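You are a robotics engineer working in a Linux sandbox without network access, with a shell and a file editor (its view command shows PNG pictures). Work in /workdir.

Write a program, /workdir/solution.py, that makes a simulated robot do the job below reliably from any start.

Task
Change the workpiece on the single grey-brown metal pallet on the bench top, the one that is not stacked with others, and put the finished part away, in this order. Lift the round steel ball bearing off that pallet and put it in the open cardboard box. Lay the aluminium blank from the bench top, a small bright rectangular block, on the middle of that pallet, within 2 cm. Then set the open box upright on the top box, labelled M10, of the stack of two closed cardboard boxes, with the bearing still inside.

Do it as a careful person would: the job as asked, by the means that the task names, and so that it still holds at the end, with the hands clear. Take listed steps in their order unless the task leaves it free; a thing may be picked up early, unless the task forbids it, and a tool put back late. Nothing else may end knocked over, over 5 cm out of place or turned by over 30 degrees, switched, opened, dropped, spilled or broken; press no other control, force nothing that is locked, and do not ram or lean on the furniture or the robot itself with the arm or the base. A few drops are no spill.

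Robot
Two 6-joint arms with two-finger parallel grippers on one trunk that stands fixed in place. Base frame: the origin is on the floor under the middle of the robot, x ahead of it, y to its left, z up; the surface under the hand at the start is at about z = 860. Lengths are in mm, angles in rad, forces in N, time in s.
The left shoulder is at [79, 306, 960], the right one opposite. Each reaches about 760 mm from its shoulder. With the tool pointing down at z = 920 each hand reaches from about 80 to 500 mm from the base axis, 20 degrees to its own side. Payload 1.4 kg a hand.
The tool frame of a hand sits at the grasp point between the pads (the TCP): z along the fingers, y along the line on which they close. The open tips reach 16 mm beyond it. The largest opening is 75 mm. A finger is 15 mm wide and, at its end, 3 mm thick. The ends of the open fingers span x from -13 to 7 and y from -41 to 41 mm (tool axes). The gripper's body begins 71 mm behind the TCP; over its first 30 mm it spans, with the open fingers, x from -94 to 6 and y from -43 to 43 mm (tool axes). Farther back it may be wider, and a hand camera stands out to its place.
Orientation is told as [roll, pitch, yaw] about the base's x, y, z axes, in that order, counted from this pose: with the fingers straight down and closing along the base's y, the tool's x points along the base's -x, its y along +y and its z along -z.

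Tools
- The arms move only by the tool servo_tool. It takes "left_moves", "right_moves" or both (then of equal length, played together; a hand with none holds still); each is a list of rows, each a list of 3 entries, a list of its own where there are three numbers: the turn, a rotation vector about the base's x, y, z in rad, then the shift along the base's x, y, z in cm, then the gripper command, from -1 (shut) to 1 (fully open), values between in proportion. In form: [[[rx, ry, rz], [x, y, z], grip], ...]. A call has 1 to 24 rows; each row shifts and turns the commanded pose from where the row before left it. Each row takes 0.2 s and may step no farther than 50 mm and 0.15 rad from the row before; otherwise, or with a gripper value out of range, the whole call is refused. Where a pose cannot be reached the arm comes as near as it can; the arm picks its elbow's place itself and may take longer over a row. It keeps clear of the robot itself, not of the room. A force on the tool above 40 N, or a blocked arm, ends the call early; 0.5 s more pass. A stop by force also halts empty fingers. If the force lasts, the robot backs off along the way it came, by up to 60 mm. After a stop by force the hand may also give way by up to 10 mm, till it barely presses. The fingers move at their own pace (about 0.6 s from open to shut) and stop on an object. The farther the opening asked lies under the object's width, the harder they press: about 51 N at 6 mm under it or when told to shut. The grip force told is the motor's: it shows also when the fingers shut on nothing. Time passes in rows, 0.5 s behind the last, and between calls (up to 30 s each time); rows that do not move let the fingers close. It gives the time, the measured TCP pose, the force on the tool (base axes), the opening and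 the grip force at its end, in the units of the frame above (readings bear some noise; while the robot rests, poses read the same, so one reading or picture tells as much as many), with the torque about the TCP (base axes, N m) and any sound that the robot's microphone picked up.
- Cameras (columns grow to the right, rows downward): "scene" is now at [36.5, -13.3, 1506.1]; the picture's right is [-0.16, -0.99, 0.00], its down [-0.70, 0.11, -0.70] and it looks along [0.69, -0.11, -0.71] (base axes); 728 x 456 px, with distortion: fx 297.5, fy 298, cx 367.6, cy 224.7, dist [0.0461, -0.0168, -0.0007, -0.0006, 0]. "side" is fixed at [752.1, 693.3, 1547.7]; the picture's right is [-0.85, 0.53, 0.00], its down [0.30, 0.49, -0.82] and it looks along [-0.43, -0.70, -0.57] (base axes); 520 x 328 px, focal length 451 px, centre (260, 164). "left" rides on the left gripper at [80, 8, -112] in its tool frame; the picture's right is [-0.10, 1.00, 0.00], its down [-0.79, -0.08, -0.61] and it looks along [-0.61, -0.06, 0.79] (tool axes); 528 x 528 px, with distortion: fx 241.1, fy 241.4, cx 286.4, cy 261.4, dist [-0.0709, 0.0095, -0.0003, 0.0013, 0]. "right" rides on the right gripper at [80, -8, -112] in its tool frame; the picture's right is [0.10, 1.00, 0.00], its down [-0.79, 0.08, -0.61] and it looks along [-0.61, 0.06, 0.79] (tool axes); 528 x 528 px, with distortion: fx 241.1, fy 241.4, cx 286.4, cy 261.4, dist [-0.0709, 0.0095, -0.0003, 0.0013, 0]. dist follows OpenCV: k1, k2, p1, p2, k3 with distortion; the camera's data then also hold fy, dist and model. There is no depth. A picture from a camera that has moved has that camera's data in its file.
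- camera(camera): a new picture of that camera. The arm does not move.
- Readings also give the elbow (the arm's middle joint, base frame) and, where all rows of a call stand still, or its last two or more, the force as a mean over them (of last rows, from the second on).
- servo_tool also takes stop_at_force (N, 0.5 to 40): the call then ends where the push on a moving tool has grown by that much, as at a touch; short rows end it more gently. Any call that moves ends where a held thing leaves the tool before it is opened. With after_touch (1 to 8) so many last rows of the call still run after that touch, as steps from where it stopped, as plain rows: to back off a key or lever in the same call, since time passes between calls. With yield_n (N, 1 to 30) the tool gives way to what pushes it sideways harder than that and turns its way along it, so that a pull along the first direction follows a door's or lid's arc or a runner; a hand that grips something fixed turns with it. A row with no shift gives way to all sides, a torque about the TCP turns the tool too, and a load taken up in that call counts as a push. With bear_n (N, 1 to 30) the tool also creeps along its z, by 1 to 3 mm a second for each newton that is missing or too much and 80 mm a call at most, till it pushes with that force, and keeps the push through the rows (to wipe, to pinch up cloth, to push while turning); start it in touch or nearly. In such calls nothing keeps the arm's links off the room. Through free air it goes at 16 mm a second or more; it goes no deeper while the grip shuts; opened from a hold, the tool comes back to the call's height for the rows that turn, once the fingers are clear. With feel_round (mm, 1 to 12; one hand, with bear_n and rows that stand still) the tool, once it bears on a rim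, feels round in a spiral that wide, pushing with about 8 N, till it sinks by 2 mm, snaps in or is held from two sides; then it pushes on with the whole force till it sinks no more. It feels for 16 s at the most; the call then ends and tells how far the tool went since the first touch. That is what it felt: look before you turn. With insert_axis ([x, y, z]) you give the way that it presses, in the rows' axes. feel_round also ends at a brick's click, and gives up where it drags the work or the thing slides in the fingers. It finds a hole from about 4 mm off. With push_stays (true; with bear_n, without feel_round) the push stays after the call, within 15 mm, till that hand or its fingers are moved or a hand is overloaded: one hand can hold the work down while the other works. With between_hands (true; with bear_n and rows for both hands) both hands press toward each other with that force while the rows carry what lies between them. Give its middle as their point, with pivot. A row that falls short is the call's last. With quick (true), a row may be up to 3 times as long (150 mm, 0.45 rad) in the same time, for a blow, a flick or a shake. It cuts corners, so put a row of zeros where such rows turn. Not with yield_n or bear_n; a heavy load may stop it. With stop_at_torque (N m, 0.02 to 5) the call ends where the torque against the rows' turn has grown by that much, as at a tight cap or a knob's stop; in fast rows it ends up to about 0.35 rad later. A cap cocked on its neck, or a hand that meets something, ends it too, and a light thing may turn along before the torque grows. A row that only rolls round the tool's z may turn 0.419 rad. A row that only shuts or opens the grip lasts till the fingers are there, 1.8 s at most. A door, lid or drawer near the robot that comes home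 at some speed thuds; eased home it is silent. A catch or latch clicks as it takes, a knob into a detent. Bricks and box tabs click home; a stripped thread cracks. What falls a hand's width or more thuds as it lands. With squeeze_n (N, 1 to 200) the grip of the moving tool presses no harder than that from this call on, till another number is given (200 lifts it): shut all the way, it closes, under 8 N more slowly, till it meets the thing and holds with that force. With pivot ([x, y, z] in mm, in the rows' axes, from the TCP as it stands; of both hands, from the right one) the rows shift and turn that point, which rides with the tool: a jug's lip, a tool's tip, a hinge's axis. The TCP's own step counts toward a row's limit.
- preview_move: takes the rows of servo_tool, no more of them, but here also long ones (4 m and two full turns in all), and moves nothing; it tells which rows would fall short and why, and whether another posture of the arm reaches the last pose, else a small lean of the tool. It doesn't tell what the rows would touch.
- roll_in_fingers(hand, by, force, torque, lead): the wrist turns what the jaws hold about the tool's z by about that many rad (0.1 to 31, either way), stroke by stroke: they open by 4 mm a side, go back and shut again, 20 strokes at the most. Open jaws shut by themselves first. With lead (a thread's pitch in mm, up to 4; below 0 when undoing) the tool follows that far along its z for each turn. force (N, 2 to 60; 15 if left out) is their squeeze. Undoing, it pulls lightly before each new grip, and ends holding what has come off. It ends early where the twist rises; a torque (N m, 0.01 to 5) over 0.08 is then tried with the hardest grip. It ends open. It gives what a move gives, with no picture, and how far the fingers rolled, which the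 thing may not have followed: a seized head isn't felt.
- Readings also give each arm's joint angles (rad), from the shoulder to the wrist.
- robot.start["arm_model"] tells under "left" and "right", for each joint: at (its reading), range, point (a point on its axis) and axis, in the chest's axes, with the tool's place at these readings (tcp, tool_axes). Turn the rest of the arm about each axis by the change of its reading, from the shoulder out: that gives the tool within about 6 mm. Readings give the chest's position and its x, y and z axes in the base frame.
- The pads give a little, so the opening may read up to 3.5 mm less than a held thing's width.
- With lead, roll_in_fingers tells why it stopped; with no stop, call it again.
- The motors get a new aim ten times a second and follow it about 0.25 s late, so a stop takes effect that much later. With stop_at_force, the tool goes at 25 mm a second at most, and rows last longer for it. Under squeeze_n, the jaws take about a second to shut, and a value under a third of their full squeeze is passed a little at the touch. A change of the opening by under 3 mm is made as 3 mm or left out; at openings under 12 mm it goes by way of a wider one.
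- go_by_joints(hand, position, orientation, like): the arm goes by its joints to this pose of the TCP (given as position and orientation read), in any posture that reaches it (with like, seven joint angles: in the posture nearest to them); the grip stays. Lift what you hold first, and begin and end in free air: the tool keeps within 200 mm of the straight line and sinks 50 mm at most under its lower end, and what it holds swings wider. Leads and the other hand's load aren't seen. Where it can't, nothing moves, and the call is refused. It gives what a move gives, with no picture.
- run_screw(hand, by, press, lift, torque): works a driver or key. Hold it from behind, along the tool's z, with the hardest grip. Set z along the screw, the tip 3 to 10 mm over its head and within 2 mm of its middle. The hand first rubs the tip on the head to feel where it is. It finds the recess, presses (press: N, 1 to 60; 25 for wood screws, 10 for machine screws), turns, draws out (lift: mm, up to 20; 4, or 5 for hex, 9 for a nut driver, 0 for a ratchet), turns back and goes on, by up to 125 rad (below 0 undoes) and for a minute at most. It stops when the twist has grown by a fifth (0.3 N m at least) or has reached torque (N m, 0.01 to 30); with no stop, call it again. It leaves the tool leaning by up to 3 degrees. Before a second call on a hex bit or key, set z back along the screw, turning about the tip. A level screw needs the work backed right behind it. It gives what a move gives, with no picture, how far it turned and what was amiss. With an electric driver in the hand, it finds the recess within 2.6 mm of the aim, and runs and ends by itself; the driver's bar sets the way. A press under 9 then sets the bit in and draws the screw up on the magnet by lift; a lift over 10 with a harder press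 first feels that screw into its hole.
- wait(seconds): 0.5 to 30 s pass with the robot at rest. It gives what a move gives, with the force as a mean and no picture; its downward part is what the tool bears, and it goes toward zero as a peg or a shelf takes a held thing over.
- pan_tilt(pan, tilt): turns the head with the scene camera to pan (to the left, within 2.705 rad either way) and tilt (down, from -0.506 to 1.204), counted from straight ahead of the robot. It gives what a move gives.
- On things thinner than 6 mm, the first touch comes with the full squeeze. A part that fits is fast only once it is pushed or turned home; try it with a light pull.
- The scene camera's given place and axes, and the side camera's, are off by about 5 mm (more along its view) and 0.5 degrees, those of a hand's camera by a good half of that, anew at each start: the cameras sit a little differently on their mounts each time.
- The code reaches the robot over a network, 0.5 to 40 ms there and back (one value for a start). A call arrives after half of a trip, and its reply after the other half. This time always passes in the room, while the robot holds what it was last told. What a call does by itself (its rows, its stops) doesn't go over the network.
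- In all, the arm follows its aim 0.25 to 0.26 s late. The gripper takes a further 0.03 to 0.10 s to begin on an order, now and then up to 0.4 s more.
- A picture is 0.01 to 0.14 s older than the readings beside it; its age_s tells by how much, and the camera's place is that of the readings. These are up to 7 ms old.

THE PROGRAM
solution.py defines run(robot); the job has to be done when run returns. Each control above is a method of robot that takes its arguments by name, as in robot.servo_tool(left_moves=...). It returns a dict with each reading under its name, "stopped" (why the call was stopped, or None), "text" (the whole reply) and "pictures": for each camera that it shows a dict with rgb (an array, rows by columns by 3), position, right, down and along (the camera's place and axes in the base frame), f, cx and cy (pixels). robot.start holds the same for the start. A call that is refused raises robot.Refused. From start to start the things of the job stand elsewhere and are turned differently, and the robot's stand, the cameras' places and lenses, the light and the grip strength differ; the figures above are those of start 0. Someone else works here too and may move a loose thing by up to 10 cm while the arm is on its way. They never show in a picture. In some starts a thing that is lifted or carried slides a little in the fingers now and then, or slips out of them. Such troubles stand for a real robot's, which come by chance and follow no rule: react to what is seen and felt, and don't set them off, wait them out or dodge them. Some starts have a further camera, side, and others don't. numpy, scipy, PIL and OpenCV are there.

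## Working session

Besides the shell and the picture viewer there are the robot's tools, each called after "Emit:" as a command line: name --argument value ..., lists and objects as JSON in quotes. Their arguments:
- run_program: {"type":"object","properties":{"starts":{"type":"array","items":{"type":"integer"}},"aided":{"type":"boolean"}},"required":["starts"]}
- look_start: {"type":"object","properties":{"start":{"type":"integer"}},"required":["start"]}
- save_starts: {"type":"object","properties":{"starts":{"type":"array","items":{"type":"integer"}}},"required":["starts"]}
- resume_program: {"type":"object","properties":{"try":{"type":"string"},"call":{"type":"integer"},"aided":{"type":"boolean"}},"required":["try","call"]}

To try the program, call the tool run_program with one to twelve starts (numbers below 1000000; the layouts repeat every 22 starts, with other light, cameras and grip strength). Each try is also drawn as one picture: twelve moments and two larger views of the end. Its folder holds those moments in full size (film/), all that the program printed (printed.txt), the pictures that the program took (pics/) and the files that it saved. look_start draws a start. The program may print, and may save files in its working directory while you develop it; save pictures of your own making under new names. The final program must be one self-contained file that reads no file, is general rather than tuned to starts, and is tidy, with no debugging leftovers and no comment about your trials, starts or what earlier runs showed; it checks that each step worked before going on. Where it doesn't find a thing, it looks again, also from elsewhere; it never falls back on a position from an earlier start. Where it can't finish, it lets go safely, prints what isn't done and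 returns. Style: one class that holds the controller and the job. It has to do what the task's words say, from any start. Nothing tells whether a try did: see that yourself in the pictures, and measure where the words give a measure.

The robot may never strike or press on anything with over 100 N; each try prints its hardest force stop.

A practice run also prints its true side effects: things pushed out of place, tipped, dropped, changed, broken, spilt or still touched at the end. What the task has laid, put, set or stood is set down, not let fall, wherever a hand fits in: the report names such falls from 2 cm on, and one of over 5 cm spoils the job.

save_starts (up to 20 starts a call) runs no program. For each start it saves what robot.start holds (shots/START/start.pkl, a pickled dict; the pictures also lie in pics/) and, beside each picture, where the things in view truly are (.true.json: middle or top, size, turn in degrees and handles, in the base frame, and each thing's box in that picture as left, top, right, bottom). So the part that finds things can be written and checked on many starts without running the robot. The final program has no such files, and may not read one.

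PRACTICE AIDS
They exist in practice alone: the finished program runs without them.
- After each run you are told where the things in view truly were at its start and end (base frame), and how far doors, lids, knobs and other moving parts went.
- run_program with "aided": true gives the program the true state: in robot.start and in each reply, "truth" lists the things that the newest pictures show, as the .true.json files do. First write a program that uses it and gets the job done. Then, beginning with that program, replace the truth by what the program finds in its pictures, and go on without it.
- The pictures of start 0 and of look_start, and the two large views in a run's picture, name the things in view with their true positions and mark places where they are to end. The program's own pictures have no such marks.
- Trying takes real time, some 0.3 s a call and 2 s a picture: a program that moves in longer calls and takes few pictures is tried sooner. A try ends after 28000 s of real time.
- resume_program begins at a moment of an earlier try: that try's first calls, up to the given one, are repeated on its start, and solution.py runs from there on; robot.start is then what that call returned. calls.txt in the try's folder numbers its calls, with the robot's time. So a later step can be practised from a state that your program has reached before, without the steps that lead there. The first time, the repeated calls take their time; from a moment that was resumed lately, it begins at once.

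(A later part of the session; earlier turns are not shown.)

```bash
cd /workdir/dev; cat p3_plan.py
```

```text
    # ------------------------------------------------------------------ planning

    def joint_margin(self, hand, tools):
        """How far the joints stay from their limits and the arm from full stretch."""
        joints = self.joints_for(hand, tools) - self.errors[hand + " joints"]
        return np.minimum((joints - JOINT_LOW) * JOINT_WEIGHT, JOINT_HIGH - joints).min(-1)

    def clearance(self, hand, tools, opening, things, floor=None):
        """The least distance of hand and arm from the things; the fingers may come down on floor."""
        points = outward(tools, hand_points(opening))
        if floor is not None:
            points[..., 2] = np.maximum(points[..., 2], floor + 18)
        middles, radii = self.arm_balls(hand, tools)
        points = np.concatenate([points, middles], -2)
        nearest = points[..., 2] - BENCH
        for name, frame in things.items():
            nearest = np.minimum(nearest, distance_to(name, frame, points))
        return (nearest - np.r_[np.zeros(points.shape[-2] - len(radii)), radii]).min(-1)

    def load_room(self, hand, tools, things):
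        """The least distance of the held thing from the things."""
        points = outward(tools @ self.held[hand].grip, BODIES[self.held[hand].name])
        return np.min([distance_to(name, frame, points).min(-1) for name, frame in things.items()], 0)

    def easiest(self, hand, options, cost, opening, things, floor=None):
        """Of options, each a run of tool poses, the best one's number and its ease (1 is ample, 0 none)."""
        ease = np.minimum(self.joint_margin(hand, options).min(1) / 0.18, 1)
        order = np.argsort(cost - ease)
        order = order[ease[order] > 0]
        best, best_ease, best_worth = None, -1.0, -np.inf
        for first in range(0, min(len(order), 240), 16):
            batch = order[first:first + 16]
            if ease[batch[0]] - cost[batch[0]] <= best_worth:
                break
            room = self.clearance(hand, options[batch], opening, things, floor).min(1)
            for number, value in zip(batch, np.minimum(ease[batch], (room - 3) / 14)):
                if value > 0 and value - cost[number] > best_worth:
                    best, best_ease, best_worth = number, value, value - cost[number]
        return best, best_ease

    @staticmethod
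    def without(things, *names):
        return {name: frame for name, frame in things.items() if name not in names}

    def plan_pick(self, hand, name, things, tilt_wanted):
        """How to take the bearing or the blank with the fingertips: a pose above it and one at it."""
        thing = things[name]
        headings = np.arange(0, 360, 10) * DEG if name == "bearing" else yaw_of(thing) + np.arange(4) * np.pi / 2
        heading, tilt, lean = combinations(headings, np.arange(0, 46, 4) * DEG, np.array([0, 8, 16]) * DEG)
        axes = tool_axes(heading, tilt)
        place = thing[:3, 3] - axes @ PINCH
        place[:, 2] = thing[2, 3] + TIP_GAP[name] - (axes @ TIP)[:, 2]
        at = pose(place, axes)
        above = backed_off(at, 70.0, 70 * lean, lean)
        lengthwise = (name == "blank") & (np.abs(np.sin(heading - yaw_of(thing))) > 0.5)
        cost = (0.9 * np.abs(tilt - tilt_wanted) + 0.3 * lean + 0.45 * lengthwise
                + 0.08 * np.abs(inverse(hand, at)[:, 5]))
        best = SimpleNamespace(ease=-1.0, worth=-np.inf)
        for wide in set(lengthwise):
            chosen = np.flatnonzero(lengthwise == wide)
            width = SIZES[name][0 if wide else 1]
            opening = min(width + 24, FULL_OPENING)
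            options = np.stack([above, backed_off(at, 35.0, 35 * lean, lean / 2), at], 1)[chosen]
            number, ease = self.easiest(hand, options, cost[chosen], opening, self.without(things, name), thing[2, 3])
            if number is not None and ease - cost[chosen[number]] > best.worth:
                k = chosen[number]
                best = SimpleNamespace(above=above[k], at=at[k], width=width, opening=opening, tilt=tilt[k],
                                       ease=ease, worth=ease - cost[k])
        return best

    def plan_lay(self, hand, name, things, spots, spot_cost, rise, grip=None):
        """How to lay a small thing on one of the spots; grip is its pose in the tool, if held already."""
        tilts = np.arange(0, 42, 4) * DEG
        if grip is not None:
            level = np.arctan2(-grip[0, 2], -grip[2, 2])
            tilts = level + np.arange(-24, 25, 4) * DEG
            tilts = tilts[tilts > -10 * DEG]
        toward = spots[0] - arm_base(hand)
        headings = np.arctan2(toward[1], toward[0]) + np.arange(-96, 97, 8) * DEG
        spot, heading, tilt, lean = combinations(np.arange(len(spots)), headings, tilts, np.array([0, 8, 16]) * DEG)
        axes = tool_axes(heading, tilt)
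        middle, lowest = PINCH, TIP[None]
        if grip is not None:
            middle = outward(grip, [(0, 0, SIZES[name][2] / 2)])[0]
            lowest = np.r_[lowest, outward(grip, BODIES[name])]
        place = spots[spot] - axes @ middle
        place[:, 2] = spots[spot, 2] - (axes @ lowest.T)[:, 2].min(1)
        at = pose(place, axes)
        above = backed_off(at, rise, 0.0, lean)
        cost = spot_cost[spot] + 0.3 * lean + 0.08 * np.abs(inverse(hand, at)[:, 5])
        cost += 0.4 * np.abs(tilt - 22 * DEG) if grip is None else 1.5 * np.abs(tilt - level)
        options = np.stack([above, backed_off(at, rise / 2, 0.0, lean / 2), at], 1)
        k, ease = self.easiest(hand, options, cost, SIZES[name][1] + 10, self.without(things, name), spots[0, 2])
        if k is None:
            return SimpleNamespace(ease=-1.0)
        return SimpleNamespace(above=above[k], at=at[k], tilt=tilt[k], ease=ease)

    def plan_into_box(self, hand, things, grip=None):
        x, y = combinations(np.arange(-36, 37, 12), np.arange(-24, 25, 12))
        spots = outward(things["box"], np.c_[x, y, np.full(len(x), WALL)])
        return self.plan_lay(hand, "bearing", things, spots, np.hypot(x, y) / 200, SIZES["box"][2] + 18.0, grip)

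    def plan_onto_pallet(self, hand, things, grip=None):
        """How to lay the blank on the pallet's middle; the soft wrist skids ahead a little as it comes to rest."""
        spots = outward(things["pallet"], [(0, 0, SIZES["pallet"][2])])
        spots += SKID * unit((arm_base(hand) - spots) * (1, 1, 0))
        return self.plan_lay(hand, "blank", self.without(things, "bearing"), spots, np.zeros(1), 35.0, grip)

    def plan_aside(self, hand, things, grip=None):
        """How to lay the blank on bare bench top within easy reach, away from the gap between pallet and stack."""
        x, y = combinations(np.arange(300, 701, 20), np.arange(-600, 201, 20))
        spots = np.c_[x, y, np.full(len(x), BENCH)]
        from_gap = np.linalg.norm(spots - (things["pallet"] + things["lower box"])[:3, 3] / 2, axis=1)
        free = (self.bench_margin(spots) > 50) & (from_gap > 280)
        for name, frame in self.without(things, "blank").items():
            free &= distance_to(name, frame, spots) > 70
        stretch = np.maximum(np.linalg.norm((spots - arm_base(hand))[:, :2], axis=1) - 470, 0)
        cost = (np.linalg.norm(spots - things["blank"][:3, 3], axis=1) / 500 + stretch / 100)[free]
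        nearest = np.argsort(cost)[:8]
        if not len(nearest):
            return SimpleNamespace(ease=-1.0)
        return self.plan_lay(hand, "blank", things, spots[free][nearest], cost[nearest], 60.0, grip)

    def plan_lift(self, hand, way):
        """A way up with the held thing, bent in from the bench's edge as far as there is room."""
        held, tool = self.held[hand], self.true_pose(hand)
        x, y = combinations(np.arange(-60, 61, 15), np.arange(-60, 61, 15))
        shifts = pose(np.c_[x, y, np.zeros(len(x))])
        first = line(raised(tool, 10.0), way[0], 3)
        options = np.stack([pose(share * shifts[:, :3, 3]) @ stage
                            for share, stage in zip((0, 0.5, 1, 1), [*first, way[-1]])], 1)
        margin = self.bench_margin((options[:, 2:] @ held.grip)[..., :3, 3]).min(1)
        others = self.without(self.things, held.name)
        rooms = self.load_room(hand, options, others)
        cost = np.maximum(SAFE_MARGIN - margin, 0) / 40 + np.hypot(x, y) / 300
        cost += np.maximum(np.minimum(rooms[len(x) // 2], 15) - rooms, 0).max(1) / 4
        number, _ = self.easiest(hand, options, cost, self.width(hand), others, held.home[2, 3])
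        return way if number is None or cost[number] >= cost[len(x) // 2] else list(options[number])

    def plan_topple(self, hand, name, things):
        """Tool poses by which the shut fingertips come down behind a tipped part and push it over."""
        thing, pallet = things[name], things["pallet"]
        heights = outward(thing, BODIES[name])[:, 2]
        middle = outward(thing, [(0, 0, SIZES[name][2] / 2)])[0]
        middle[2] = min(heights.max() - 10, heights.min() + 39)
        if distance_to("pallet", pallet, middle) < 70:
            middle[2] = max(middle[2], pallet[2, 3] + SIZES["pallet"][2] + 5)
        sides = (1, -1) if tilt_of(thing) > 75 * DEG else (np.sign(thing[2, 2]),)
        side, heading, tilt = combinations(sides, np.arange(-90, 136, 15) * DEG, np.arange(0, 41, 8) * DEG)
        facing, axes = side[:, None] * unit(thing[:3, 2] * (1, 1, 0)), tool_axes(heading, tilt)
        pushes = [pose(middle + along * facing - axes @ TIP, axes) for along in np.linspace(-48, 20, 9)]
        options = np.stack([raised(pushes[0], 50.0), *pushes, raised(pushes[-1], 50.0)], 1)
        landing = (middle + 50 * facing) * (1, 1, 0) + (0, 0, BENCH + 10)
        uneven = (distance_to("pallet", pallet, landing) < 0) != (self.support_of(name) == "pallet")
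        cost = (0.5 * np.abs(tilt - 16 * DEG) + 0.15 * np.abs(inverse(hand, pushes[0])[:, 5]) + 0.6 * uneven
                + np.maximum(1 - self.bench_margin(landing) / SAFE_MARGIN, 0))
        k, ease = self.easiest(hand, options, cost, 0.0, self.without(things, name), middle[2] - 7)
        return SimpleNamespace(way=None if k is None else options[k, [0, 1, -2, -1]], ease=ease)

    def plan_take(self, name, things, lay):
        """How the right hand takes a part that is to be laid by this plan, or first pushes it flat."""
        if lay.ease <= 0:
            return lay
        if self.tipped(name):
            return self.plan_topple("right", name, things)
        return self.plan_pick("right", name, things, lay.tilt)

    def plan_bearing(self, things):
        lay = self.plan_into_box("right", things)
        plan = self.plan_take("bearing", things, lay)
        plan.ease = min(plan.ease, lay.ease)
        return plan

    def plan_blank(self, things):
        return self.plan_take("blank", things, self.plan_onto_pallet("right", things))

    @staticmethod
    def wall_grips(offsets, depths):
        """Tool poses in the box's frame that pinch a wall, leaning along it, and how awkward each is."""
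        length, width, height = SIZES["box"]
        tilts = np.arange(16, 69, 4) * DEG
        quarter, side, offset, depth, tilt = combinations(np.arange(4), (-1, 1), offsets, depths, tilts)
        across = np.where(quarter % 2, length, width) / 2 - WALL / 2
        along = np.where(quarter % 2, width, length) / 2
        place = np.einsum("nij,jn->ni", turn(2, quarter * np.pi / 2), [offset * along, side * across, height - depth])
        cost = (0.12 * (quarter % 2) + 0.6 * np.abs(offset) + 0.015 * (GRIP_DEPTH - depth)
                + 0.4 * np.maximum(tilt - 36 * DEG, 0))
        return pose(place, tool_axes(quarter * np.pi / 2, tilt)), cost

    def plan_grips(self, hand, things, offsets=(0.0,), depths=(GRIP_DEPTH,)):
        """The wall grips with which a hand can take the box where it stands, the best first."""
        grips, cost = self.wall_grips(offsets, depths)
        at = things["box"] @ grips
        picks = np.stack([backed_off(at, 62.0, 35.0), backed_off(at, 30.0, 15.0), raised(at, 20.0), at], 1)
        ease = np.minimum(self.joint_margin(hand, picks).min(1) / 0.18, 1)
        for k in np.flatnonzero(ease > 0):
            room = self.clearance(hand, picks[k], WALL_OPENING, self.without(things, "bearing")).min()
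            ease[k] = min(ease[k], (room - 3) / 14)
        return [SimpleNamespace(hand=hand, grip=grips[k], ease=ease[k], cost=cost[k])
                for k in np.argsort(cost - ease) if ease[k] > 0]

    def plan_box(self, takes, things, goals, goal_cost):
        """By which of these ways to take the box it is best set at one of the goals."""
        best = SimpleNamespace(ease=-1.0, worth=-np.inf)
        for take in takes:
            if take.ease - take.cost > best.worth:
                goal, ease = self.plan_set(take.hand, things, goals, goal_cost, take.grip)
                ease = min(ease, take.ease)
                worth = -np.inf if goal is None else ease - take.cost - goal_cost[goal]
                if worth > best.worth and self.carry_way(take.hand, things, take.grip, goals[goal]):
                    best = SimpleNamespace(hand=take.hand, grip=take.grip, goal=goals[goal], ease=ease, worth=worth)
        return best

    def plan_set(self, hand, things, goals, goal_cost, grip):
        """At which of the goals the box, held so, is set down and left most easily."""
        at = goals @ grip
        over = raised(at, CARRY_GAP if goals[0, 2, 3] > BENCH + 20 else 15.0)
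        options = np.stack([backed_off(at, 50.0, 45.0), over, at], 1)
        return self.easiest(hand, options, goal_cost, WALL_OPENING, self.without(things, "box", "bearing"))

    @staticmethod
    def stack_goals(things):
        """Poses of the box on the top box; square on it is best."""
        angle = np.arange(0, 360, 7.5) * DEG
        goals = things["top box"] @ pose((0, 0, SIZES["top box"][2]), turn(2, angle))
        return goals, 0.25 * np.abs(np.sin(angle))

    def plan_stacking(self, things):
        return self.plan_box(self.plan_grips("left", things), things, *self.stack_goals(things))

    def free_places(self, things):
        """Poses of the box on bare bench top, well off the other things."""
        x, y, angle = combinations(np.arange(400, 701, 12), np.arange(-150, 201, 12), np.arange(0, 180, 15) * DEG)
        places = pose(np.c_[x, y, np.full(len(x), BENCH)], turn(2, angle))
        x, y = combinations(np.linspace(-0.5, 0.5, 11), np.linspace(-0.5, 0.5, 9))
        foot = outward(places, np.c_[x * SIZES["box"][0], y * SIZES["box"][1], np.full(len(x), 8.0)])
        free = self.bench_margin(foot).min(1) > 12
        for name, frame in self.without(things, "box", *self.contents()).items():
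            level = foot[free] * (1, 1, 0) + (0, 0, frame[2, 3] + 5)
            free[free] = distance_to(name, frame, level).min(1) > 22
        return places[free]

    def ease_of(self, things, steps, floor=0.0):
        """The ease of the hardest of these steps; anything under floor is as good as none."""
        planners = {BEARING_STEP: self.plan_bearing, BLANK_STEP: self.plan_blank, BOX_STEP: self.plan_stacking}
        ease = 1.0
        for step in steps:
            if ease > floor:
                ease = min(ease, planners[step](things).ease)
        return max(ease, 0.0)

    def plan_shift(self, things, steps, at_least):
        """How to move the box to a place on the bench where these steps have at least this ease."""
        places = self.free_places(things)
        takes = {hand: self.plan_grips(hand, things, (0.0, -0.25, -0.45, -0.65), (GRIP_DEPTH, 14.0))[:24]
                 for hand in SIDES}
        right, left = (places[:, :2, 3] - arm_base(hand)[:2] for hand in ("right", "left"))
        askew = np.abs(np.sin(yaw_of(places) - np.arctan2(left[:, 1], left[:, 0])))
        guess = (np.maximum(np.linalg.norm(right, axis=1) - 535, 0) / 50
                 + np.maximum(np.linalg.norm(left, axis=1) - 600, 0) / 80
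                 + 0.25 * askew + np.linalg.norm(places[:, :3, 3] - things["box"][:3, 3], axis=1) / 600)
        best, best_worth = None, at_least
        for number in range(min(len(places), 60)):
            k = guess.argmin()
            close = np.linalg.norm(places[:, :3, 3] - places[k, :3, 3], axis=1) < 25
            guess[close] += 0.25 * np.cos(yaw_of(places[close]) - yaw_of(places[k])) ** 2
            guess[k] = np.inf
            there = self.ease_of({**things, "box": places[k]}, steps, best_worth)
            if there <= best_worth:
                continue
            goals = places[k] @ pose((0, 0, 0), turn(2, [0, np.pi]))
            swing = 0.1 * (1 - np.cos(yaw_of(goals) - yaw_of(things["box"])))
            for hand in SIDES:
                plan = self.plan_box(takes[hand], things, goals, swing)
                plan.worth = min(there, 0.5 * plan.worth + 0.65, plan.ease + 0.2)
                if plan.ease > 0.1 and plan.worth > best_worth:
                    best, best_worth = plan, plan.worth
            if best_worth > 0.95 - number / 150:
                break
        return best

    def carry_way(self, hand, things, grip, goal):
        """Tool poses that take the box, upright, from where it is to just over the goal; None if there are none."""
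        start, others = things["box"], self.without(things, "box", *self.contents())
        home = unit((arm_base(hand) - start[:3, 3]) * (1, 1, 0))
        aside = np.cross(home, (0, 0, 1))
        best, best_worth = None, 0.0
        for gap in (CARRY_GAP,) if goal[2, 3] > BENCH + 20 else (20.0, 60.0):
            end = raised(goal, gap)
            first = raised(start, max(BENCH + 20 - start[2, 3], 0))
            for share, nearer, across in zip(*combinations((0, 1, 2, 4), (0, 30, 60, 100, 150), (0, -30, 30, -60, 60))):
                via = line(first, end, 5)[share]
                via[:3, 3] += nearer * home + across * aside
                via[2, 3] = max(end[2, 3], first[2, 3])
                overhang = max(70 - self.bench_margin(via[:3, 3]), 0)
                cost = gap / 200 + (nearer + abs(across)) / 1000 + overhang / 200
                if 1 - cost <= best_worth:
                    continue
                boxes = np.r_[line(first, via, 8), line(via, end, 8)]
                ease = min(self.joint_margin(hand, boxes @ grip).min() / 0.12, 1)
                if ease - cost <= best_worth:
                    continue
                points = outward(boxes, BODIES["box"])
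                rooms = np.min([distance_to(name, frame, points).min(1) for name, frame in others.items()], 0)
                rooms = np.minimum(rooms, self.clearance(hand, boxes @ grip, WALL, others))
                ease = min(ease, 1 - self.lack_of_room(boxes, rooms, 28.0) / 30)
                if rooms.min() > min(rooms[0] - 1, 4) and ease - cost > best_worth:
                    best, best_worth = [first @ grip, via @ grip, end @ grip], ease - cost
        return best

    @staticmethod
    def lack_of_room(way, rooms, ample):
        """By how much a way stays nearer to things than ample, though it has left its ends."""
        from_ends = np.linalg.norm(way[:, None, :3, 3] - way[[0, -1], :3, 3], axis=2)
        return (np.minimum((rooms[[0, -1]] + 0.15 * from_ends).min(1), ample) - rooms).max()

    def plan_peer(self, hand, spot, swing, slant):
        """A tool pose from which the hand's camera sees a spot, swung off the arm's line and slanted off the plumb."""
        toward = spot - arm_base(hand)
        heading = np.arctan2(toward[1], toward[0]) + swing
        distance, tilt, off_axis = combinations(np.arange(220, 401, 30.0), np.arange(16, 49, 4) * DEG, (0, 15 * DEG))
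        axes, sight = tool_axes(heading, tilt), tool_axes(heading, tilt + off_axis)[:, :, 2]
        tools = pose(spot - distance[:, None] * sight - axes @ HAND_CAMERA, axes)
        cost = 2 * np.abs(tilt + off_axis - slant) - off_axis
        number, _ = self.easiest(hand, tools[:, None], cost, FULL_OPENING, self.things)
        return LOOKOUTS[hand] if number is None else tools[number]

    def route(self, hand, goal):
        """Tool poses along a way by the joints to the goal that keeps off the things."""
        start = self.true_pose(hand)
        a, b = inverse(hand, start), inverse(hand, goal)
        lifted = [backed_off(line(start, goal, 5)[k], up, back, lean * DEG)
                  for up in (25.0, 60.0, 110.0, 170.0) for k in (0, 1, 2, 3, 4)
                  for back, lean in ((0.0, 0), (30.0, 10), (80.0, 20))]
        vias = np.r_[[(a + b) / 2], inverse(hand, np.array(lifted))[self.joint_margin(hand, np.array(lifted)) > 0.03]]
        share = np.linspace(0, 1, 12)[:, None]
        ways = forward(hand, np.concatenate([a + share * (vias - a)[:, None],
                                             vias[:, None] + share[1:] * (b - vias)[:, None]], 1))[3]
        best = self.safest_carry(hand, ways) if self.held[hand] else self.shortest_free(hand, ways)
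        return list(best[1:-1]) + [goal]

    def shortest_free(self, hand, ways):
        """The shortest of the ways on which an empty hand has ample room, or else the roomiest."""
        best, best_lack = None, np.inf
        for way in sorted(ways, key=length_of):
            lack = max(self.lack_of_room(way, self.clearance(hand, way, self.width(hand), self.things), 40.0),
                       self.lack_of_room(way, (way[:, 2, 3] - BENCH) / 2, 65.0) * 2 - 10)
            if lack < best_lack:
                best, best_lack = way, lack
            if lack < 3:
                break
        return best

    def safest_carry(self, hand, ways):
        """Of the ways and flat arches over the first, one that carries a part clear, low and off the bench's edge."""
        held = self.held[hand]
        things = self.without(self.things, held.name)
        share = np.linspace(0, 1, ways.shape[1])
        arch = np.minimum(5 * np.minimum(share, 1 - share), 1)
        arches = np.array([backed_off(ways[0], up * arch, back * arch, lean * DEG * arch) for up, back, lean
                           in zip(*combinations((0, 15, 30, 45, 60), (20, 0, -20, -40, -60), (0, 8, 16)))])

        def risk(way):
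            rooms = np.minimum(self.clearance(hand, way, self.width(hand), things), self.load_room(hand, way, things))
            margins = self.bench_margin((way @ held.grip)[:, :3, 3])
            return (max(self.lack_of_room(way, rooms, 24.0), 0) + self.lack_of_room(way, margins, SAFE_MARGIN) / 6
                    + way[:, 2, 3].max() / 10 + length_of(way) / 40)
        return min([*ways, *arches[self.joint_margin(hand, arches)[:, 1:-1].min(1) > 0.03]], key=risk)
```

```bash
cd /workdir/dev; cat p4_look.py
```

```text
    # ------------------------------------------------------------------ looking

    def support_of(self, name, frame=None):
        """What a thing rests on, by its known pose or by this one; None if on nothing."""
        frame = self.things.get(name) if frame is None else frame
        if frame is None:
            return None
        for support, height in self.resting_heights(name).items():
            if abs(foot_of(name, frame) - height) < 8:
                if support not in self.things:
                    return support
                local = inward(self.things[support], frame[None, :3, 3])[0]
                if np.all(np.abs(local[:2]) < np.array(SIZES[support][:2]) / 2):
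                    return support
        return None

    def resting_heights(self, name):
        """What a thing may rest on, with the height of its foot there."""
        if name == "top box":
            return {"stack": BENCH + SIZES["lower box"][2]}
        supports = {"bearing": ("box", "pallet"), "blank": ("box", "pallet"), "box": ("top box",)}.get(name, ())
        heights = {support: self.things[support][2, 3] + (WALL if support == "box" else SIZES[support][2])
                   for support in supports if support in self.things}
        return {**heights, "bench": BENCH}

    def confirm(self, view):
        """Fit the known things to a picture; the names of those that it shows where they were expected."""
        eye = self.camera_pose(view)
        names = [name for name in self.things if len(self.visible_edges(view, eye, self.things, [name])[0]) > 4]
        while names:
            found = self.fit(view, names)
            if not found:
                break
            poor = [name for name in names if found.share[name] < GOOD_FIT]
            if not poor:
                self.accept(found)
                return {name for name in names if found.length[name] > 30}
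            worst = min(found.share[name] for name in poor)
            names = [name for name in names if name not in poor or found.share[name] > worst + 0.15]
        return set()

    def search(self, view, name, attitudes, area, others):
        """Scored poses of a thing in these attitudes, on whatever it may rest and clear of others, the best first."""
        found = []
        for support, foot in self.resting_heights(name).items():
            region = (self.things[support][:2, 3], (300, 300)) if support in self.things and name != "box" else area
            for axes in attitudes:
                rest = pose((0, 0, foot - foot_of(name, pose(axes=axes))), axes)
                for score, frame in self.candidates(view, name, rest, region, others):
                    body = outward(frame, BODIES[name])
                    free = all(distance_to(other, place, body).min() > -9 for other, place in others.items())
                    distance = min(np.linalg.norm(frame[:3, 3] - arm_base(hand)) for hand in SIDES)
                    inside = np.all(np.abs(frame[:2, 3] - area[0]) <= np.divide(area[1], 2))
                    if free and inside and distance < FARTHEST and self.support_of(name, frame) == support:
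                        found.append((score, frame))
        return sorted(found, key=lambda entry: -entry[0])[:12]

    def adopt(self, view, name, found):
        """Take a thing to be at the one of the scored poses that fits best; if none fits, nothing changes."""
        things, covariance = dict(self.things), self.covariance.copy()
        best, best_fit, best_worth = None, None, LEAST_WORTH[name]
        for score, frame in found:
            if score + 1 > best_worth:
                self.suppose(name, frame)
                fit = self.fit(view, [name])
                share, length = (CLOSE_FIT, PLAIN_VIEW) if self.tipped(name) else (GOOD_FIT, 0)
                if fit and fit.length[name] > length and fit.share[name] > max(share, best_worth - score):
                    best, best_fit, best_worth = frame, fit, score + fit.share[name]
        self.things, self.covariance = things, covariance
        if best is not None:
            contents = self.contents() if name == "box" else {}
            self.suppose(name, best)
            self.accept(best_fit)
            for inside, place in contents.items():
                self.suppose(inside, self.things["box"] @ place)
        return best is not None

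    def find(self, view, name, seen):
        """Search a picture for a thing; a hand's camera also searches for a fallen part tipped."""
        others = {other: self.things[other] for other in seen}
        found = self.search(view, name, [np.eye(3)], WORK_AREA, others)
        if name in self.fallen and view.camera in SIDES:
            place = self.things.get(name, self.fallen[name])[:2, 3]
            found += self.search(view, name, TIPPED_AXES[name], (place, FALL_AREAS[name]), others)
        return self.adopt(view, name, found)

    def tipped(self, name):
        return name in self.things and tilt_of(self.things[name]) > TIPPED

    def contents(self):
        """The things in the open box, with their poses in it."""
        return {name: np.linalg.inv(self.things["box"]) @ frame
                for name, frame in self.things.items() if self.support_of(name) == "box"}

    def find_lower_box(self, view):
        """The lower box lies under the top box, turned as the picture shows best."""
        def merit(frame):
            self.suppose("lower box", frame, 4.0, 8 * DEG)
            found = self.fit(view, ["lower box"])
            return found.merit if found else -np.inf
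        under = raised(self.things["top box"], -SIZES["lower box"][2])
        turned = under @ pose((0, 0, 0), turn(2, np.arange(0, 180, 15) * DEG))
        self.suppose("lower box", max(turned, key=merit), 4.0, 8 * DEG)
        self.confirm(view)

    def allow_slide(self, view, hand):
        """Take the held thing to have slid only where that suits the picture clearly better."""
        covariance = self.covariance.copy()
        firm = self.fit(view, [self.held[hand].name])
        self.slacken(hand, SLIDE)
        loose = self.fit(view, [self.held[hand].name])
        if firm and (not loose or loose.merit < firm.merit + CLEAR_GAIN):
            self.covariance = covariance

    def look(self, camera, *wanted):
        """Refine what is known from a new picture and search it for wanted things; the names of all seen."""
        view = self.view = self.take_view(camera)
        carried = {held.name: hand for hand, held in self.held.items() if held}
        for name in self.without(self.things, *carried):
            self.loosen(name, np.multiply(RESTLESS, 1 if name in wanted else 0.3))
        for hand in carried.values():
            self.allow_slide(view, hand)
        seen = self.confirm(view)
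        for name in wanted:
            if name not in seen and name not in carried and self.find(view, name, seen):
                seen |= {name} | self.confirm(view)
        for name, hand in carried.items():
            if name in seen:
                self.held[hand].grip = np.linalg.inv(self.true_pose(hand)) @ self.things[name]
            else:
                self.carry_along(hand)
        return seen

    def survey(self):
        """Find all things anew with the head, and look from elsewhere for what is missing; True if all are found."""
        for name, frame in list(self.things.items()):
            self.suppose(name, frame, 5.0, 2 * DEG)
        missing = [name for name in SIZES if name != "lower box" and not self.tipped(name)]
        for number, (pan, tilt) in enumerate(HEAD_VIEWS):
            self.readings.update(self.robot.pan_tilt(pan=pan, tilt=tilt))
            missing = self.still_missing("scene", missing)
            if "top box" in self.things and "lower box" not in self.things:
                self.find_lower_box(self.view)
            if not number:
                self.chart_bench(self.view)
            if not missing:
                return True
        for hand in ("right", "left"):
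            for tool in self.viewpoints(hand, missing):
                self.travel(hand, tool)
                missing = self.still_missing(hand, missing)
                if not missing:
                    break
            self.park(hand)
            if not missing:
                return True
        self.things = self.without(self.things, *missing)
        print("Cannot find the " + " or the ".join(missing))
        return False

    def viewpoints(self, hand, missing):
        """Tool poses for looks at where a part fell, over the bench, into the open box and behind it."""
        def around(spot):
            for swing, slant in ((0, 25), (-55, 45), (45, 45)):
                yield self.plan_peer(hand, np.r_[spot[:2], BENCH], swing * SIDES[hand] * DEG, slant * DEG)

        for name in set(missing) & set(self.fallen):
            yield from around(self.fallen[name][:3, 3])
        yield LOOKOUTS[hand]
        if "box" in self.things:
            yield self.plan_peer(hand, raised(self.things["box"], SIZES["box"][2])[:3, 3], 0.0, 0.0)
            if "pallet" in self.things:
                yield from around((self.things["box"] + self.things["pallet"])[:3, 3] / 2)

    def still_missing(self, camera, names):
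        """Look for these things; those that are neither seen nor known to be hidden by the open box."""
        seen = self.look(camera, *names)
        for name in set(self.contents()) & set(names) - seen:
            if self.in_plain_view(self.view, name, PLAIN_VIEW / 2):
                del self.things[name]
        return [name for name in names
                if name not in seen and self.support_of(name) != "box" and name != self.support_of("box")]

    def chart_bench(self, view):
        """Note for each place how far it is from the bench's edge and from clutter; stains and shadows don't count."""
        top = self.top_view(view, BENCH, WORK_AREA, 4.0)
        slope = np.hypot(*(cv2.Sobel(top.light, cv2.CV_32F, dx, 1 - dx) for dx in (0, 1))) / 8 / top.scale
        known = self.hidden(top.points.reshape(-1, 3) + (0, 0, 1), self.camera_pose(view), self.things)
        from_known = ndimage.distance_transform_edt(~known.reshape(slope.shape)) * top.scale
        odd = (slope > 0.012) | (np.abs(top.warmth - self.bench_tone(view)[1]) > 0.3) | ~top.shown
        patches, count = ndimage.label(odd & (from_known > 12), np.ones((3, 3)))
        clutter = (np.bincount(patches.ravel()) > 30) & (ndimage.maximum(from_known, patches, range(count + 1)) > 55)
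        patches, _ = ndimage.label((patches == 0) | ~clutter[patches])
        top.margin = ndimage.distance_transform_edt(patches == np.bincount(patches[patches > 0]).argmax()) * top.scale
        self.chart = top

    def bench_margin(self, points):
        """How far points lie inside the bare bench top."""
        cells = np.round((points[..., :2] - self.chart.points[0, 0, :2]) / self.chart.scale).astype(int)
        cells = np.clip(cells, 0, np.array(self.chart.margin.shape) - 1)
        return self.chart.margin[cells[..., 0], cells[..., 1]]

    def gauge(self, hand):
        """Learn the errors of an arm and its camera from a look over the bench from high up."""
        for part in ("joints", "drift", "mount"):
            self.forget(f"{hand} {part}", FIRST_SPREAD[part])
        self.travel(hand, LOOKOUTS[hand])
        if not any(len(self.look(hand)) > 2 for _ in range(3)):
            raise RuntimeError(f"the {hand} hand's camera doesn't make out the things")
        self.gauged.add(hand)

    # ------------------------------------------------------------------ moving

    def servo(self, hand, steps):
        """Play steps, each a shift and a turn, with the grip as it was last set."""
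        grip = 2 * self.opening[hand] / FULL_OPENING - 1
        for first in range(0, len(steps), 24):
            part = np.array(steps[first:first + 24])
            rows = [[step[3:].tolist(), (step[:3] / 10).tolist(), grip] for step in part]
            self.readings.update(self.robot.servo_tool(**{hand + "_moves": rows}))
            travelled = np.linalg.norm(part * (1, 1, 1, 150, 150, 150), axis=1).sum()
            self.loosen(hand + " drift", np.multiply(DRIFT, np.sqrt(0.03 + travelled / 200)))
            if self.held[hand]:
                self.carry_along(hand)
            trouble = self.readings["stopped"]
            if not trouble and self.held[hand] and not self.holds(hand):
                trouble = "its fingers are empty"
            if trouble:
                # The opening tells what is still held only once the fingers have come to rest.
                self.readings.update(self.robot.wait(seconds=1.0))
                raise RuntimeError(f"the {hand} hand was stopped: {trouble}")

    def move(self, hand, way, pace):
        """Take the tool through these poses, by at most pace mm to a row."""
        reads = [self.read_pose(hand)] + [self.reading_for(hand, tool) for tool in way]
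        steps = []
        for start, end in zip(reads, reads[1:]):
            step = difference(start, end)
            count = int(max(np.linalg.norm(step[:3]), 300 * np.linalg.norm(step[3:])) / pace) + 1
            steps += [step / count] * count
        self.servo(hand, steps)

    def settle(self, hand, target, tolerance=2.0):
        """Make up for what the soft joints leave undone."""
        for number in range(4):
            miss = difference(self.true_pose(hand), target)
            off = max(np.linalg.norm(miss[:3]), 90 * np.linalg.norm(miss[3:]))
            if off < tolerance or number == 3:
                break
            self.move(hand, [target], SLOW)
        if off > 14:
            raise RuntimeError(f"the {hand} hand stays {off:.0f} mm off its aim")

    def reach(self, hand, target, tolerance=2.0):
        self.move(hand, [target], SLOW)
        self.settle(hand, target, tolerance)

    def travel(self, hand, goal):
        self.move(hand, self.route(hand, goal), STEADY if self.held[hand] else BRISK)
        self.settle(hand, goal, 6.0)

    def set_opening(self, hand, opening):
        """Open or shut the fingers; where something keeps them from opening, they ease off it."""
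        before, self.opening[hand] = self.width(hand), min(opening, FULL_OPENING)
        self.servo(hand, [np.zeros(6)])
        if self.width(hand) < self.opening[hand] - 6:
            self.opening[hand] = min(before + 5, FULL_OPENING)
            self.servo(hand, [np.zeros(6)])
            raise RuntimeError(f"the {hand} hand's fingers don't open")

    def width(self, hand):
        return self.readings[hand + "_gripper_width"]

    def withdraw(self, hand):
        """Leave the work by the way that was noted on going in."""
        way, self.way_out[hand] = self.way_out[hand], []
        if way:
            self.move(hand, way, SLOW)
            self.settle(hand, way[-1], 7.0)

    def park(self, hand):
        self.withdraw(hand)
        if np.linalg.norm(difference(self.read_pose(hand), PARKS[hand])[:3]) > 40:
            self.move(hand, self.route(hand, PARKS[hand]), BRISK)

    def lower_till_rest(self, hand, expected, deepest):
        """Sink in small steps till the tool no longer follows; above the expected height, make sure of it."""
        heights = [self.true_pose(hand)[2, 3]]
        while heights[-1] > deepest:
            self.servo(hand, [np.array([0, 0, -3.0, 0, 0, 0])])
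            heights.append(self.true_pose(hand)[2, 3])
            steps = 2 if heights[-1] < expected + 5 else 4
            if len(heights) > steps and heights[-1 - steps] - heights[-1] < 1.1 * steps:
                return True
        return False
```

```bash
cd /workdir/dev; cat p5_job.py; cat dev_tail.py; cat dev_fault.py
```

```text
    # ------------------------------------------------------------------ handling things

    def watch(self, hand, name):
        """Look at a thing with a hand's camera; it and the loose things beside it have to be where they were."""
        before = self.things[name]
        seen = self.look(hand, name)
        loose = [other for other in ("box", "blank") if self.support_of(other) == "bench" and other not in self.fallen]
        for other in [name] + loose:
            if other not in seen and self.in_plain_view(self.view, other):
                self.gauged.discard(hand)
                raise RuntimeError(f"the {hand} hand doesn't see the {other} where it was")
        change = difference(before, self.things[name])
        turned = tilt_of(self.things[name]) if name == "bearing" else np.linalg.norm(change[3:])
        if np.linalg.norm(change[:3]) > 22 or turned > 12 * DEG:
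            raise RuntimeError(f"the {name} isn't where it was")

    def approach(self, hand, name, stages):
        """Go through tool poses that are meant for a thing as it is known now, and look again at each."""
        stages = np.linalg.inv(self.things[name]) @ np.array(stages)
        self.travel(hand, self.things[name] @ stages[0])
        self.watch(hand, name)
        for number, stage in enumerate(stages):
            self.way_out[hand] = list(self.things[name] @ stages[:number][::-1])
            for _ in range(3):
                if near(self.true_pose(hand), self.things[name] @ stage, 3.5, 2 * DEG):
                    break
                self.reach(hand, self.things[name] @ stage)
                self.watch(hand, name)

    def grasp(self, hand, name, width):
        """Shut the fingers on a thing and note how it sits in them."""
        self.set_opening(hand, 0.0)
        if not max(width - 5, 0.8) < self.width(hand) < width + 4:
            self.set_opening(hand, width + 25)
            raise RuntimeError(f"the fingers didn't shut on the {name}")
        contents = self.contents() if name == "box" else {}
        self.things = self.without(self.things, *contents)
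        self.held[hand] = SimpleNamespace(
            name=name, width=self.width(hand), contents=contents, home=self.things[name],
            grip=np.linalg.inv(self.true_pose(hand)) @ self.things[name])

    def holds(self, hand):
        return self.width(hand) > 0.35 * self.held[hand].width

    def check_hold(self, hand, *wanted):
        """See that the hand still holds its thing, and how; the head helps with the box."""
        name = self.held[hand].name
        seen = self.look(hand)
        if name == "box":
            seen |= self.look("scene", *wanted)
        if not self.holds(hand) or (name == "box" and name not in seen):
            raise RuntimeError(f"the {name} isn't in the hand as it was")

    def release(self, hand):
        """Open the fingers; what they held is taken to rest on what is under it."""
        held, self.held[hand] = self.held[hand], None
        self.set_opening(hand, {"box": WALL_OPENING, "bearing": held.width + 13}.get(held.name, FULL_OPENING))
        frame = levelled(self.things[held.name])
        for support, foot in self.resting_heights(held.name).items():
            self.suppose(held.name, raised(frame, foot - frame[2, 3]), 5.0, 3 * DEG)
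            if self.support_of(held.name) == support:
                break
        for name, place in held.contents.items():
            self.suppose(name, self.things[held.name] @ place, 5.0, 3 * DEG)

    def set_down(self, hand, frame, foot):
        """Bring the held thing to this pose, lower it till it rests at the height foot, let go and withdraw."""
        held = self.held[hand]
        target = frame @ np.linalg.inv(held.grip)
        lowest = np.r_[outward(frame, BODIES[held.name]), outward(target, [TIP])][:, 2].min()
        target = raised(target, foot - lowest)
        self.reach(hand, raised(target, 18.0))
        self.move(hand, [raised(target, 6.0)], SLOW)
        if not self.lower_till_rest(hand, target[2, 3], target[2, 3] - 14):
            raise RuntimeError(f"the {held.name} finds no rest where it should")
        self.release(hand)
        self.fallen.pop(held.name, None)
        if held.name == "box":
            self.way_out[hand] = [backed_off(target, 25.0, 12.0), backed_off(target, 55.0, 45.0)]
        self.withdraw(hand)

    def pick(self, name, plan):
        """Take the bearing or the blank with the right hand and lift it clear."""
        if plan.ease <= 0:
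            raise RuntimeError(f"the {name} cannot be reached")
        self.set_opening("right", plan.opening)
        self.approach("right", name, line(plan.above, plan.at, 3))
        self.grasp("right", name, plan.width)
        self.way_out["right"] = self.plan_lift("right", self.way_out["right"])
        self.withdraw("right")
        self.check_hold("right")

    def topple(self, name, plan):
        """Push a tipped part over; it has to be found anew then."""
        if plan.ease <= 0:
            del self.things[name]
            raise RuntimeError(f"the tipped {name} cannot be reached")
        above, behind, beyond, clear = plan.way
        self.set_opening("right", 0.0)
        self.travel("right", above)
        self.look("right")
        del self.things[name]
        self.fallen[name] = beyond
        self.way_out["right"] = [above]
        self.reach("right", behind)
        self.way_out["right"] = [clear]
        self.move("right", [beyond], SLOW)

    def lay(self, onto, planner):
        """Lay what the right hand holds on the bench, on the pallet or in the box, and see that it is there."""
        held, mark = self.held["right"], "box" if onto == "box" else "pallet"
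        for _ in range(3):
            grip = held.grip
            plan = planner("right", self.things, grip)
            if plan.ease <= 0:
                raise RuntimeError(f"the {onto} cannot be reached with the {held.name}")
            spot = np.linalg.inv(self.things[mark]) @ plan.at @ grip
            self.approach("right", mark, [plan.above])
            if near(grip, held.grip, 4.0, 6 * DEG):
                break
        self.way_out["right"] = [self.true_pose("right")]
        self.set_down("right", self.things[mark] @ spot, self.resting_heights(held.name)[onto])
        self.check_rest("right", held.name, onto)

    def transfer(self, name, plan, onto, planner):
        """Take a part by this plan and lay it as the planner tells; a tipped one is only pushed flat for now."""
        if self.tipped(name):
            self.topple(name, plan)
        else:
            self.pick(name, plan)
            self.lay(onto, planner)

    def check_rest(self, hand, name, support):
        """See that a thing rests on its support; where it isn't seen, it has to be found anew."""
        if name not in self.look(hand, name):
            self.things = self.without(self.things, name)
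        if self.support_of(name) != support:
            raise RuntimeError(f"the {name} isn't seen to rest on the {support}")

    def carry_box(self, hand, onto, goal):
        """Carry the held box to the goal, which is given in the frame of what it is to stand on, and set it down."""
        for leg in range(5):
            self.check_hold(hand, *{onto} & set(self.things))
            frame = self.things.get(onto, np.eye(4)) @ goal
            if leg and near(self.things["box"], raised(frame, 25.0), 15.0, 5 * DEG):
                return self.set_down(hand, frame, frame[2, 3])
            way = self.carry_way(hand, self.things, np.linalg.inv(self.held[hand].grip), frame)
            if not way:
                break
            if way[1][2, 3] > way[0][2, 3] + 60:
                way.pop()
            self.move(hand, way, STEADY)
            self.settle(hand, way[-1], 5.0)
        raise RuntimeError("there is no free way for the box")

    def move_box(self, plan, onto):
        """Take the open box by a wall and set it down upright, on the bench or on the top box."""
        if plan.ease <= 0:
            raise RuntimeError(f"the box cannot be taken to the {onto}")
        hand, contents = plan.hand, self.contents()
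        goal = np.linalg.inv(self.things.get(onto, np.eye(4))) @ plan.goal
        at = self.things["box"] @ plan.grip
        self.set_opening(hand, WALL_OPENING)
        self.approach(hand, "box", [backed_off(at, 62.0, 35.0), at])
        self.grasp(hand, "box", WALL)
        self.way_out[hand] = []
        lifted = raised(self.true_pose(hand), 20.0)
        self.move(hand, [lifted], SLOW)
        self.settle(hand, lifted, 6.0)
        self.carry_box(hand, onto, goal)
        self.check_rest(hand, "box", onto)
        if contents:
            self.things = self.without(self.things, *set(contents) - self.look(hand, *contents))

    def put_back(self, hand):
        """Set the held thing down where it was taken from."""
        held = self.held[hand]
        self.withdraw(hand)
        if held.name == "box":
            return self.carry_box(hand, "bench", held.home)
        self.way_out[hand] = [backed_off(held.home @ np.linalg.inv(held.grip), 70.0, 15.0)]
        self.travel(hand, self.way_out[hand][0])
        self.set_down(hand, held.home, held.home[2, 3])

    def free_hand(self, hand):
        """Put back what the hand still holds, or else let it down where it is, and get clear."""
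        if self.held[hand] and self.holds(hand):
            try:
                self.put_back(hand)
            except RuntimeError as setback:
                print("Setback:", setback)
        held = self.held[hand]
        if held:
            if self.holds(hand):
                self.lower_till_rest(hand, BENCH, BENCH)
            held.contents = {}
            self.release(hand)
            back, lean = combinations((25.0, 0.0, 45.0), (0, 10 * DEG))
            ways = backed_off(self.true_pose(hand), 50.0, back, lean)
            number, _ = self.easiest(hand, ways[:, None], lean, self.width(hand), self.things)
            self.way_out[hand] = [ways[number or 0]]
            if held.name != "box":
                self.fallen[held.name] = self.things.pop(held.name)
        self.withdraw(hand)

    # ------------------------------------------------------------------ the job

    def open_steps(self):
        """The steps that aren't done, in their order."""
        placed = self.support_of("blank") == "pallet" and "blank" not in self.fallen and np.linalg.norm(
            (self.things["blank"] - self.things["pallet"])[:2, 3]) < 11
        done = {BEARING_STEP: self.support_of("bearing") == "box", BLANK_STEP: placed,
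                BOX_STEP: self.support_of("box") == "top box"}
        return [step for step in done if not done[step]]

    def make_room(self, steps):
        """Where the open box stands badly for these steps, move it, or first the blank that is in its way."""
        ease = self.ease_of(self.things, steps)
        if ease > max(0.75 - 0.25 * self.shifts, 0):
            return False
        shift = self.plan_shift(self.things, steps, ease + 0.1)
        ease = shift.worth if shift else ease
        if ease < 0.7 and BEARING_STEP in steps and self.support_of("blank") == "bench":
            aside = self.plan_take("blank", self.things, self.plan_aside("right", self.things))
            rest = [step for step in steps if step != BLANK_STEP]
            if aside.ease > 0.3 and self.plan_shift(self.without(self.things, "blank"), rest, ease + 0.15):
                self.transfer("blank", aside, "bench", self.plan_aside)
                return True
        if shift:
            self.move_box(shift, "bench")
            self.shifts += 1
        return bool(shift)

    def work(self):
        """Look over the bench and do the next step; True when there is no more to be done."""
        found = any(self.survey() for _ in range(3))
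        steps = self.open_steps()
        if not found or not steps:
            return True
        for hand in [hand for hand in SIDES if hand not in self.gauged]:
            self.gauge(hand)
            self.park(hand)
        if self.make_room(steps):
            return False
        if steps[0] != BEARING_STEP and "bearing" in self.fallen and not self.tipped("bearing"):
            # It fell into the box; where the hand fits in, it is taken up and set down properly.
            del self.fallen["bearing"]
            if self.plan_bearing(self.things).ease > 0.1:
                steps.insert(0, BEARING_STEP)
        if steps[0] == BEARING_STEP:
            self.transfer("bearing", self.plan_bearing(self.things), "box", self.plan_into_box)
        elif steps[0] == BLANK_STEP:
            self.transfer("blank", self.plan_blank(self.things), "pallet", self.plan_onto_pallet)
        else:
            self.move_box(self.plan_stacking(self.things), "top box")
        return False

    def run(self):
        for hand in SIDES:
            tool = self.read_pose(hand)
            self.way_out[hand] = [raised(tool, max(BENCH + 140 - tool[2, 3], 0)), PARKS[hand]]
        for left in reversed(range(ROUNDS)):
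            try:
                for hand in SIDES:
                    self.free_hand(hand)
                    self.park(hand)
                if not left or self.work():
                    break
            except (RuntimeError, self.robot.Refused) as setback:
                print("Setback:", setback)
        steps = self.open_steps()
        print("Not done: " + ", ".join(steps) if steps else "The job is done.")


def run(robot):
    PalletChange(robot).run()


# ---- development only
import pickle, time, copy, traceback
Setback = RuntimeError
np.set_printoptions(precision=1, suppress=True, linewidth=200)
NAMES = {'packing box': 'box', 'pallet': 'pallet', 'ball bearing': 'bearing', 'aluminium blank': 'blank'}


def truth_of(rep):
    out = {}
    for t in rep.get('truth') or []:
        n = NAMES.get(t['name']) or (t['name'] == 'stud box' and ('top box' if t['centre'][2] > 930 else 'lower box'))
        if n and not (n == 'pallet' and (t['centre'][1] < -480 or t['centre'][0] > 700)):
            out[n] = t
    return out


class Logged:
    def __init__(s, robot):
        s.r = robot; s.start = robot.start; s.Refused = robot.Refused; s.log = []; s.truth = {}

    def __getattr__(s, name):
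        def call(**k):
            rep = getattr(s.r, name)(**k)
            s.log.append((name, k, {a: b for a, b in rep.items() if a != 'pictures'}))
            if name == 'camera':
                s.last_pic = rep; s.truth = truth_of(rep)
            return rep
        return call


class Dev(PalletChange):
    def __init__(s, robot):
        super().__init__(robot); s.notes = open('notes.txt', 'w'); s.snaps = []

    def note(s, *a):
        print('%3d %5.1f' % (len(s.robot.log), s.readings['clock']), *a, file=s.notes, flush=True)

    def state(s):
        return copy.deepcopy({k: getattr(s, k) for k in ('things', 'held', 'opening', 'errors', 'covariance', 'way_out', 'gauged', 'shifts', 'fallen')} | {'readings': {k: v for k, v in s.readings.items() if k != 'pictures'}})

    def fit(s, view, names):
        f = super().fit(view, names)
        s.fits.append(' '.join('%s %.2f/%d' % (n[:3], f.share[n], f.length[n]) for n in f.share if f.length[n]) if f else 'none')
        return f
    fits = []

    def look(s, camera, *wanted):
        st = s.state(); s.fits = []; t = time.process_time()
        seen = super().look(camera, *wanted); miss = [n for n in wanted if n not in seen]
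        s.snaps.append(dict(call=len(s.robot.log), camera=camera, wanted=wanted, before=st, after=s.state(), rep=s.robot.last_pic))
        err = ''
        for n, tr in s.robot.truth.items():
            if n in s.things:
                e = outward(s.things[n], [(-9 * (n == 'pallet'), 0, SIZES[n][2] / 2)])[0] - tr['centre']
                if (n in wanted and len(wanted) < 3) or np.abs(e).max() > 16 or any(h and h.name == n for h in s.held.values()):
                    err += ' %s%s' % (n[:3], e.round().astype(int)) + (' tilt %.0f/%.0f' % (tilt_of(s.things[n]) / DEG, tr['tilt']) if tr.get('tilt', 0) > 1.5 or tilt_of(s.things[n]) > 1.5 * DEG else '')
        s.note('look', camera, wanted, 'MISS %s' % miss if miss else '', '|', ' ; '.join(s.fits[-4:] if len(s.fits) < 7 else ['%d fits' % len(s.fits), s.fits[-1]]), '|', err, '%.1fs' % (time.process_time() - t))
        return seen

    def servo(s, hand, steps):
        a = s.true_pose(hand)
        try:
            super().servo(hand, steps)
        finally:
            b = s.true_pose(hand)
            s.note('   servo', hand[0], len(steps), 'ask', np.sum(steps, 0)[:3], 'got', difference(a, b)[:3], 'at', b[:3, 3], 'tilt %.0f' % (tilt_of(b) / DEG), 'F', np.array(s.readings[hand + '_ft_force']), 'w', s.width(hand), s.readings['stopped'] or '')


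def _settle(s, hand, target, tolerance=2.0):
    try:
        PalletChange.settle(s, hand, target, tolerance)
    finally:
        m = difference(s.true_pose(hand), target); off = max(np.linalg.norm(m[:3]), 90 * np.linalg.norm(m[3:]))
        if off > 7: s.note('OFF %.0f' % off, m[:3], 'margin %.2f' % s.joint_margin(hand, target))


Dev.settle = _settle


def traced(name):
    def method(s, *a, **k):
        s.note(name.upper(), *[x for x in a if isinstance(x, (str, int, float))])
        try:
            return getattr(PalletChange, name)(s, *a, **k)
        except Setback as e:
            if not hasattr(e, 'told'):
                e.told = True; s.note('SETBACK', e)
            raise
    return method


for _n in 'pick topple lay move_box set_down grasp release put_back gauge work'.split():
    setattr(Dev, _n, traced(_n))


def run(robot):
    r = Logged(robot); J = Dev(r)
    try:
        J.run()
    except KeyError as e:
        if 'study' not in str(e): traceback.print_exc()
    except Exception:
        traceback.print_exc(); J.note(traceback.format_exc())
    finally:
        pickle.dump(dict(log=r.log, snaps=J.snaps), open('log.pkl', 'wb'))


# ---- development only: own faults, to exercise the recovery
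def edge_of(s, other, F):
    q = inward(s.things[other], F[None, :3, 3])[0]
    return (np.abs(q[:2]) - np.array(SIZES[other][:2]) / 2).max()

RULES = {
    'boxhigh': ('box', lambda s, F: F[2, 3] > 1000),
    'boxshift': ('box', lambda s, F: np.linalg.norm((F - s.held_now.home)[:2, 3]) > 30),
    'boxover': ('box', lambda s, F: F[2, 3] > 1000 and np.linalg.norm((F - s.things['top box'])[:2, 3]) < 35),
    'gap': ('bearing', lambda s, F: edge_of(s, 'pallet', F) > 30),
    'bedge': ('bearing', lambda s, F: edge_of(s, 'pallet', F) > 8),
    'brim': ('bearing', lambda s, F: edge_of(s, 'box', F) < 8),
    'kedge': ('blank', lambda s, F: edge_of(s, 'pallet', F) < 10),
}
for _d in range(-30, 31):
    RULES['bedge%d' % _d] = ('bearing', lambda s, F, d=_d: edge_of(s, 'pallet', F) > d)
    RULES['brim%d' % _d] = ('bearing', lambda s, F, d=_d: edge_of(s, 'box', F) < d)
    RULES['kedge%d' % _d] = ('blank', lambda s, F, d=_d: edge_of(s, 'pallet', F) < d)
_move = PalletChange.move


def study(s, hand, name):
    s.free_hand(hand); s.park(hand)
    place = s.things.pop(name); s.note('PLACE', place[:3, 3])
    s.look('scene')
    for h in ('right', 'left'):
        s.travel(h, s.plan_peer(h, place)); s.look(h); s.snaps[-1]['place'] = place; s.snaps[-1]['name'] = name
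        if h == 'right': s.park(h)
    print([t for t in s.robot.last_pic['truth'] if NAMES.get(t['name']) == name])
    raise KeyError('study done')


def faulty_move(s, hand, way, pace):
    held = s.held_now = s.held[hand]
    if not hasattr(s, 'fault'):
        t = truth_of(s.robot.start)['box']['centre']
        s.fault = FAULTS.get((int(t[0]), int(t[1]))); s.note('FAULT', s.fault)
    if held and s.fault:
        kind, rule = s.fault.split(':'); name, test = RULES[rule]
        if held.name == name:
            poses = [s.true_pose(hand)] + list(way)
            for i, (a, b) in enumerate(zip(poses, poses[1:])):
                for p in line(a, b, 30):
                    if test(s, p @ held.grip):
                        s.fault = None
                        _move(s, hand, list(way[:i]) + [p], pace); s.settle(hand, p, 4.0)
                        if kind in ('drop', 'study'):
                            s.opening[hand] = min(held.width + 16, 75); s.servo(hand, [np.zeros(6)] * 4)
                            s.set_opening(hand, 0.0)
                        if kind == 'study':
                            study(s, hand, name)
                        raise Setback('own fault')
    _move(s, hand, way, pace)


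Dev.move = faulty_move
```

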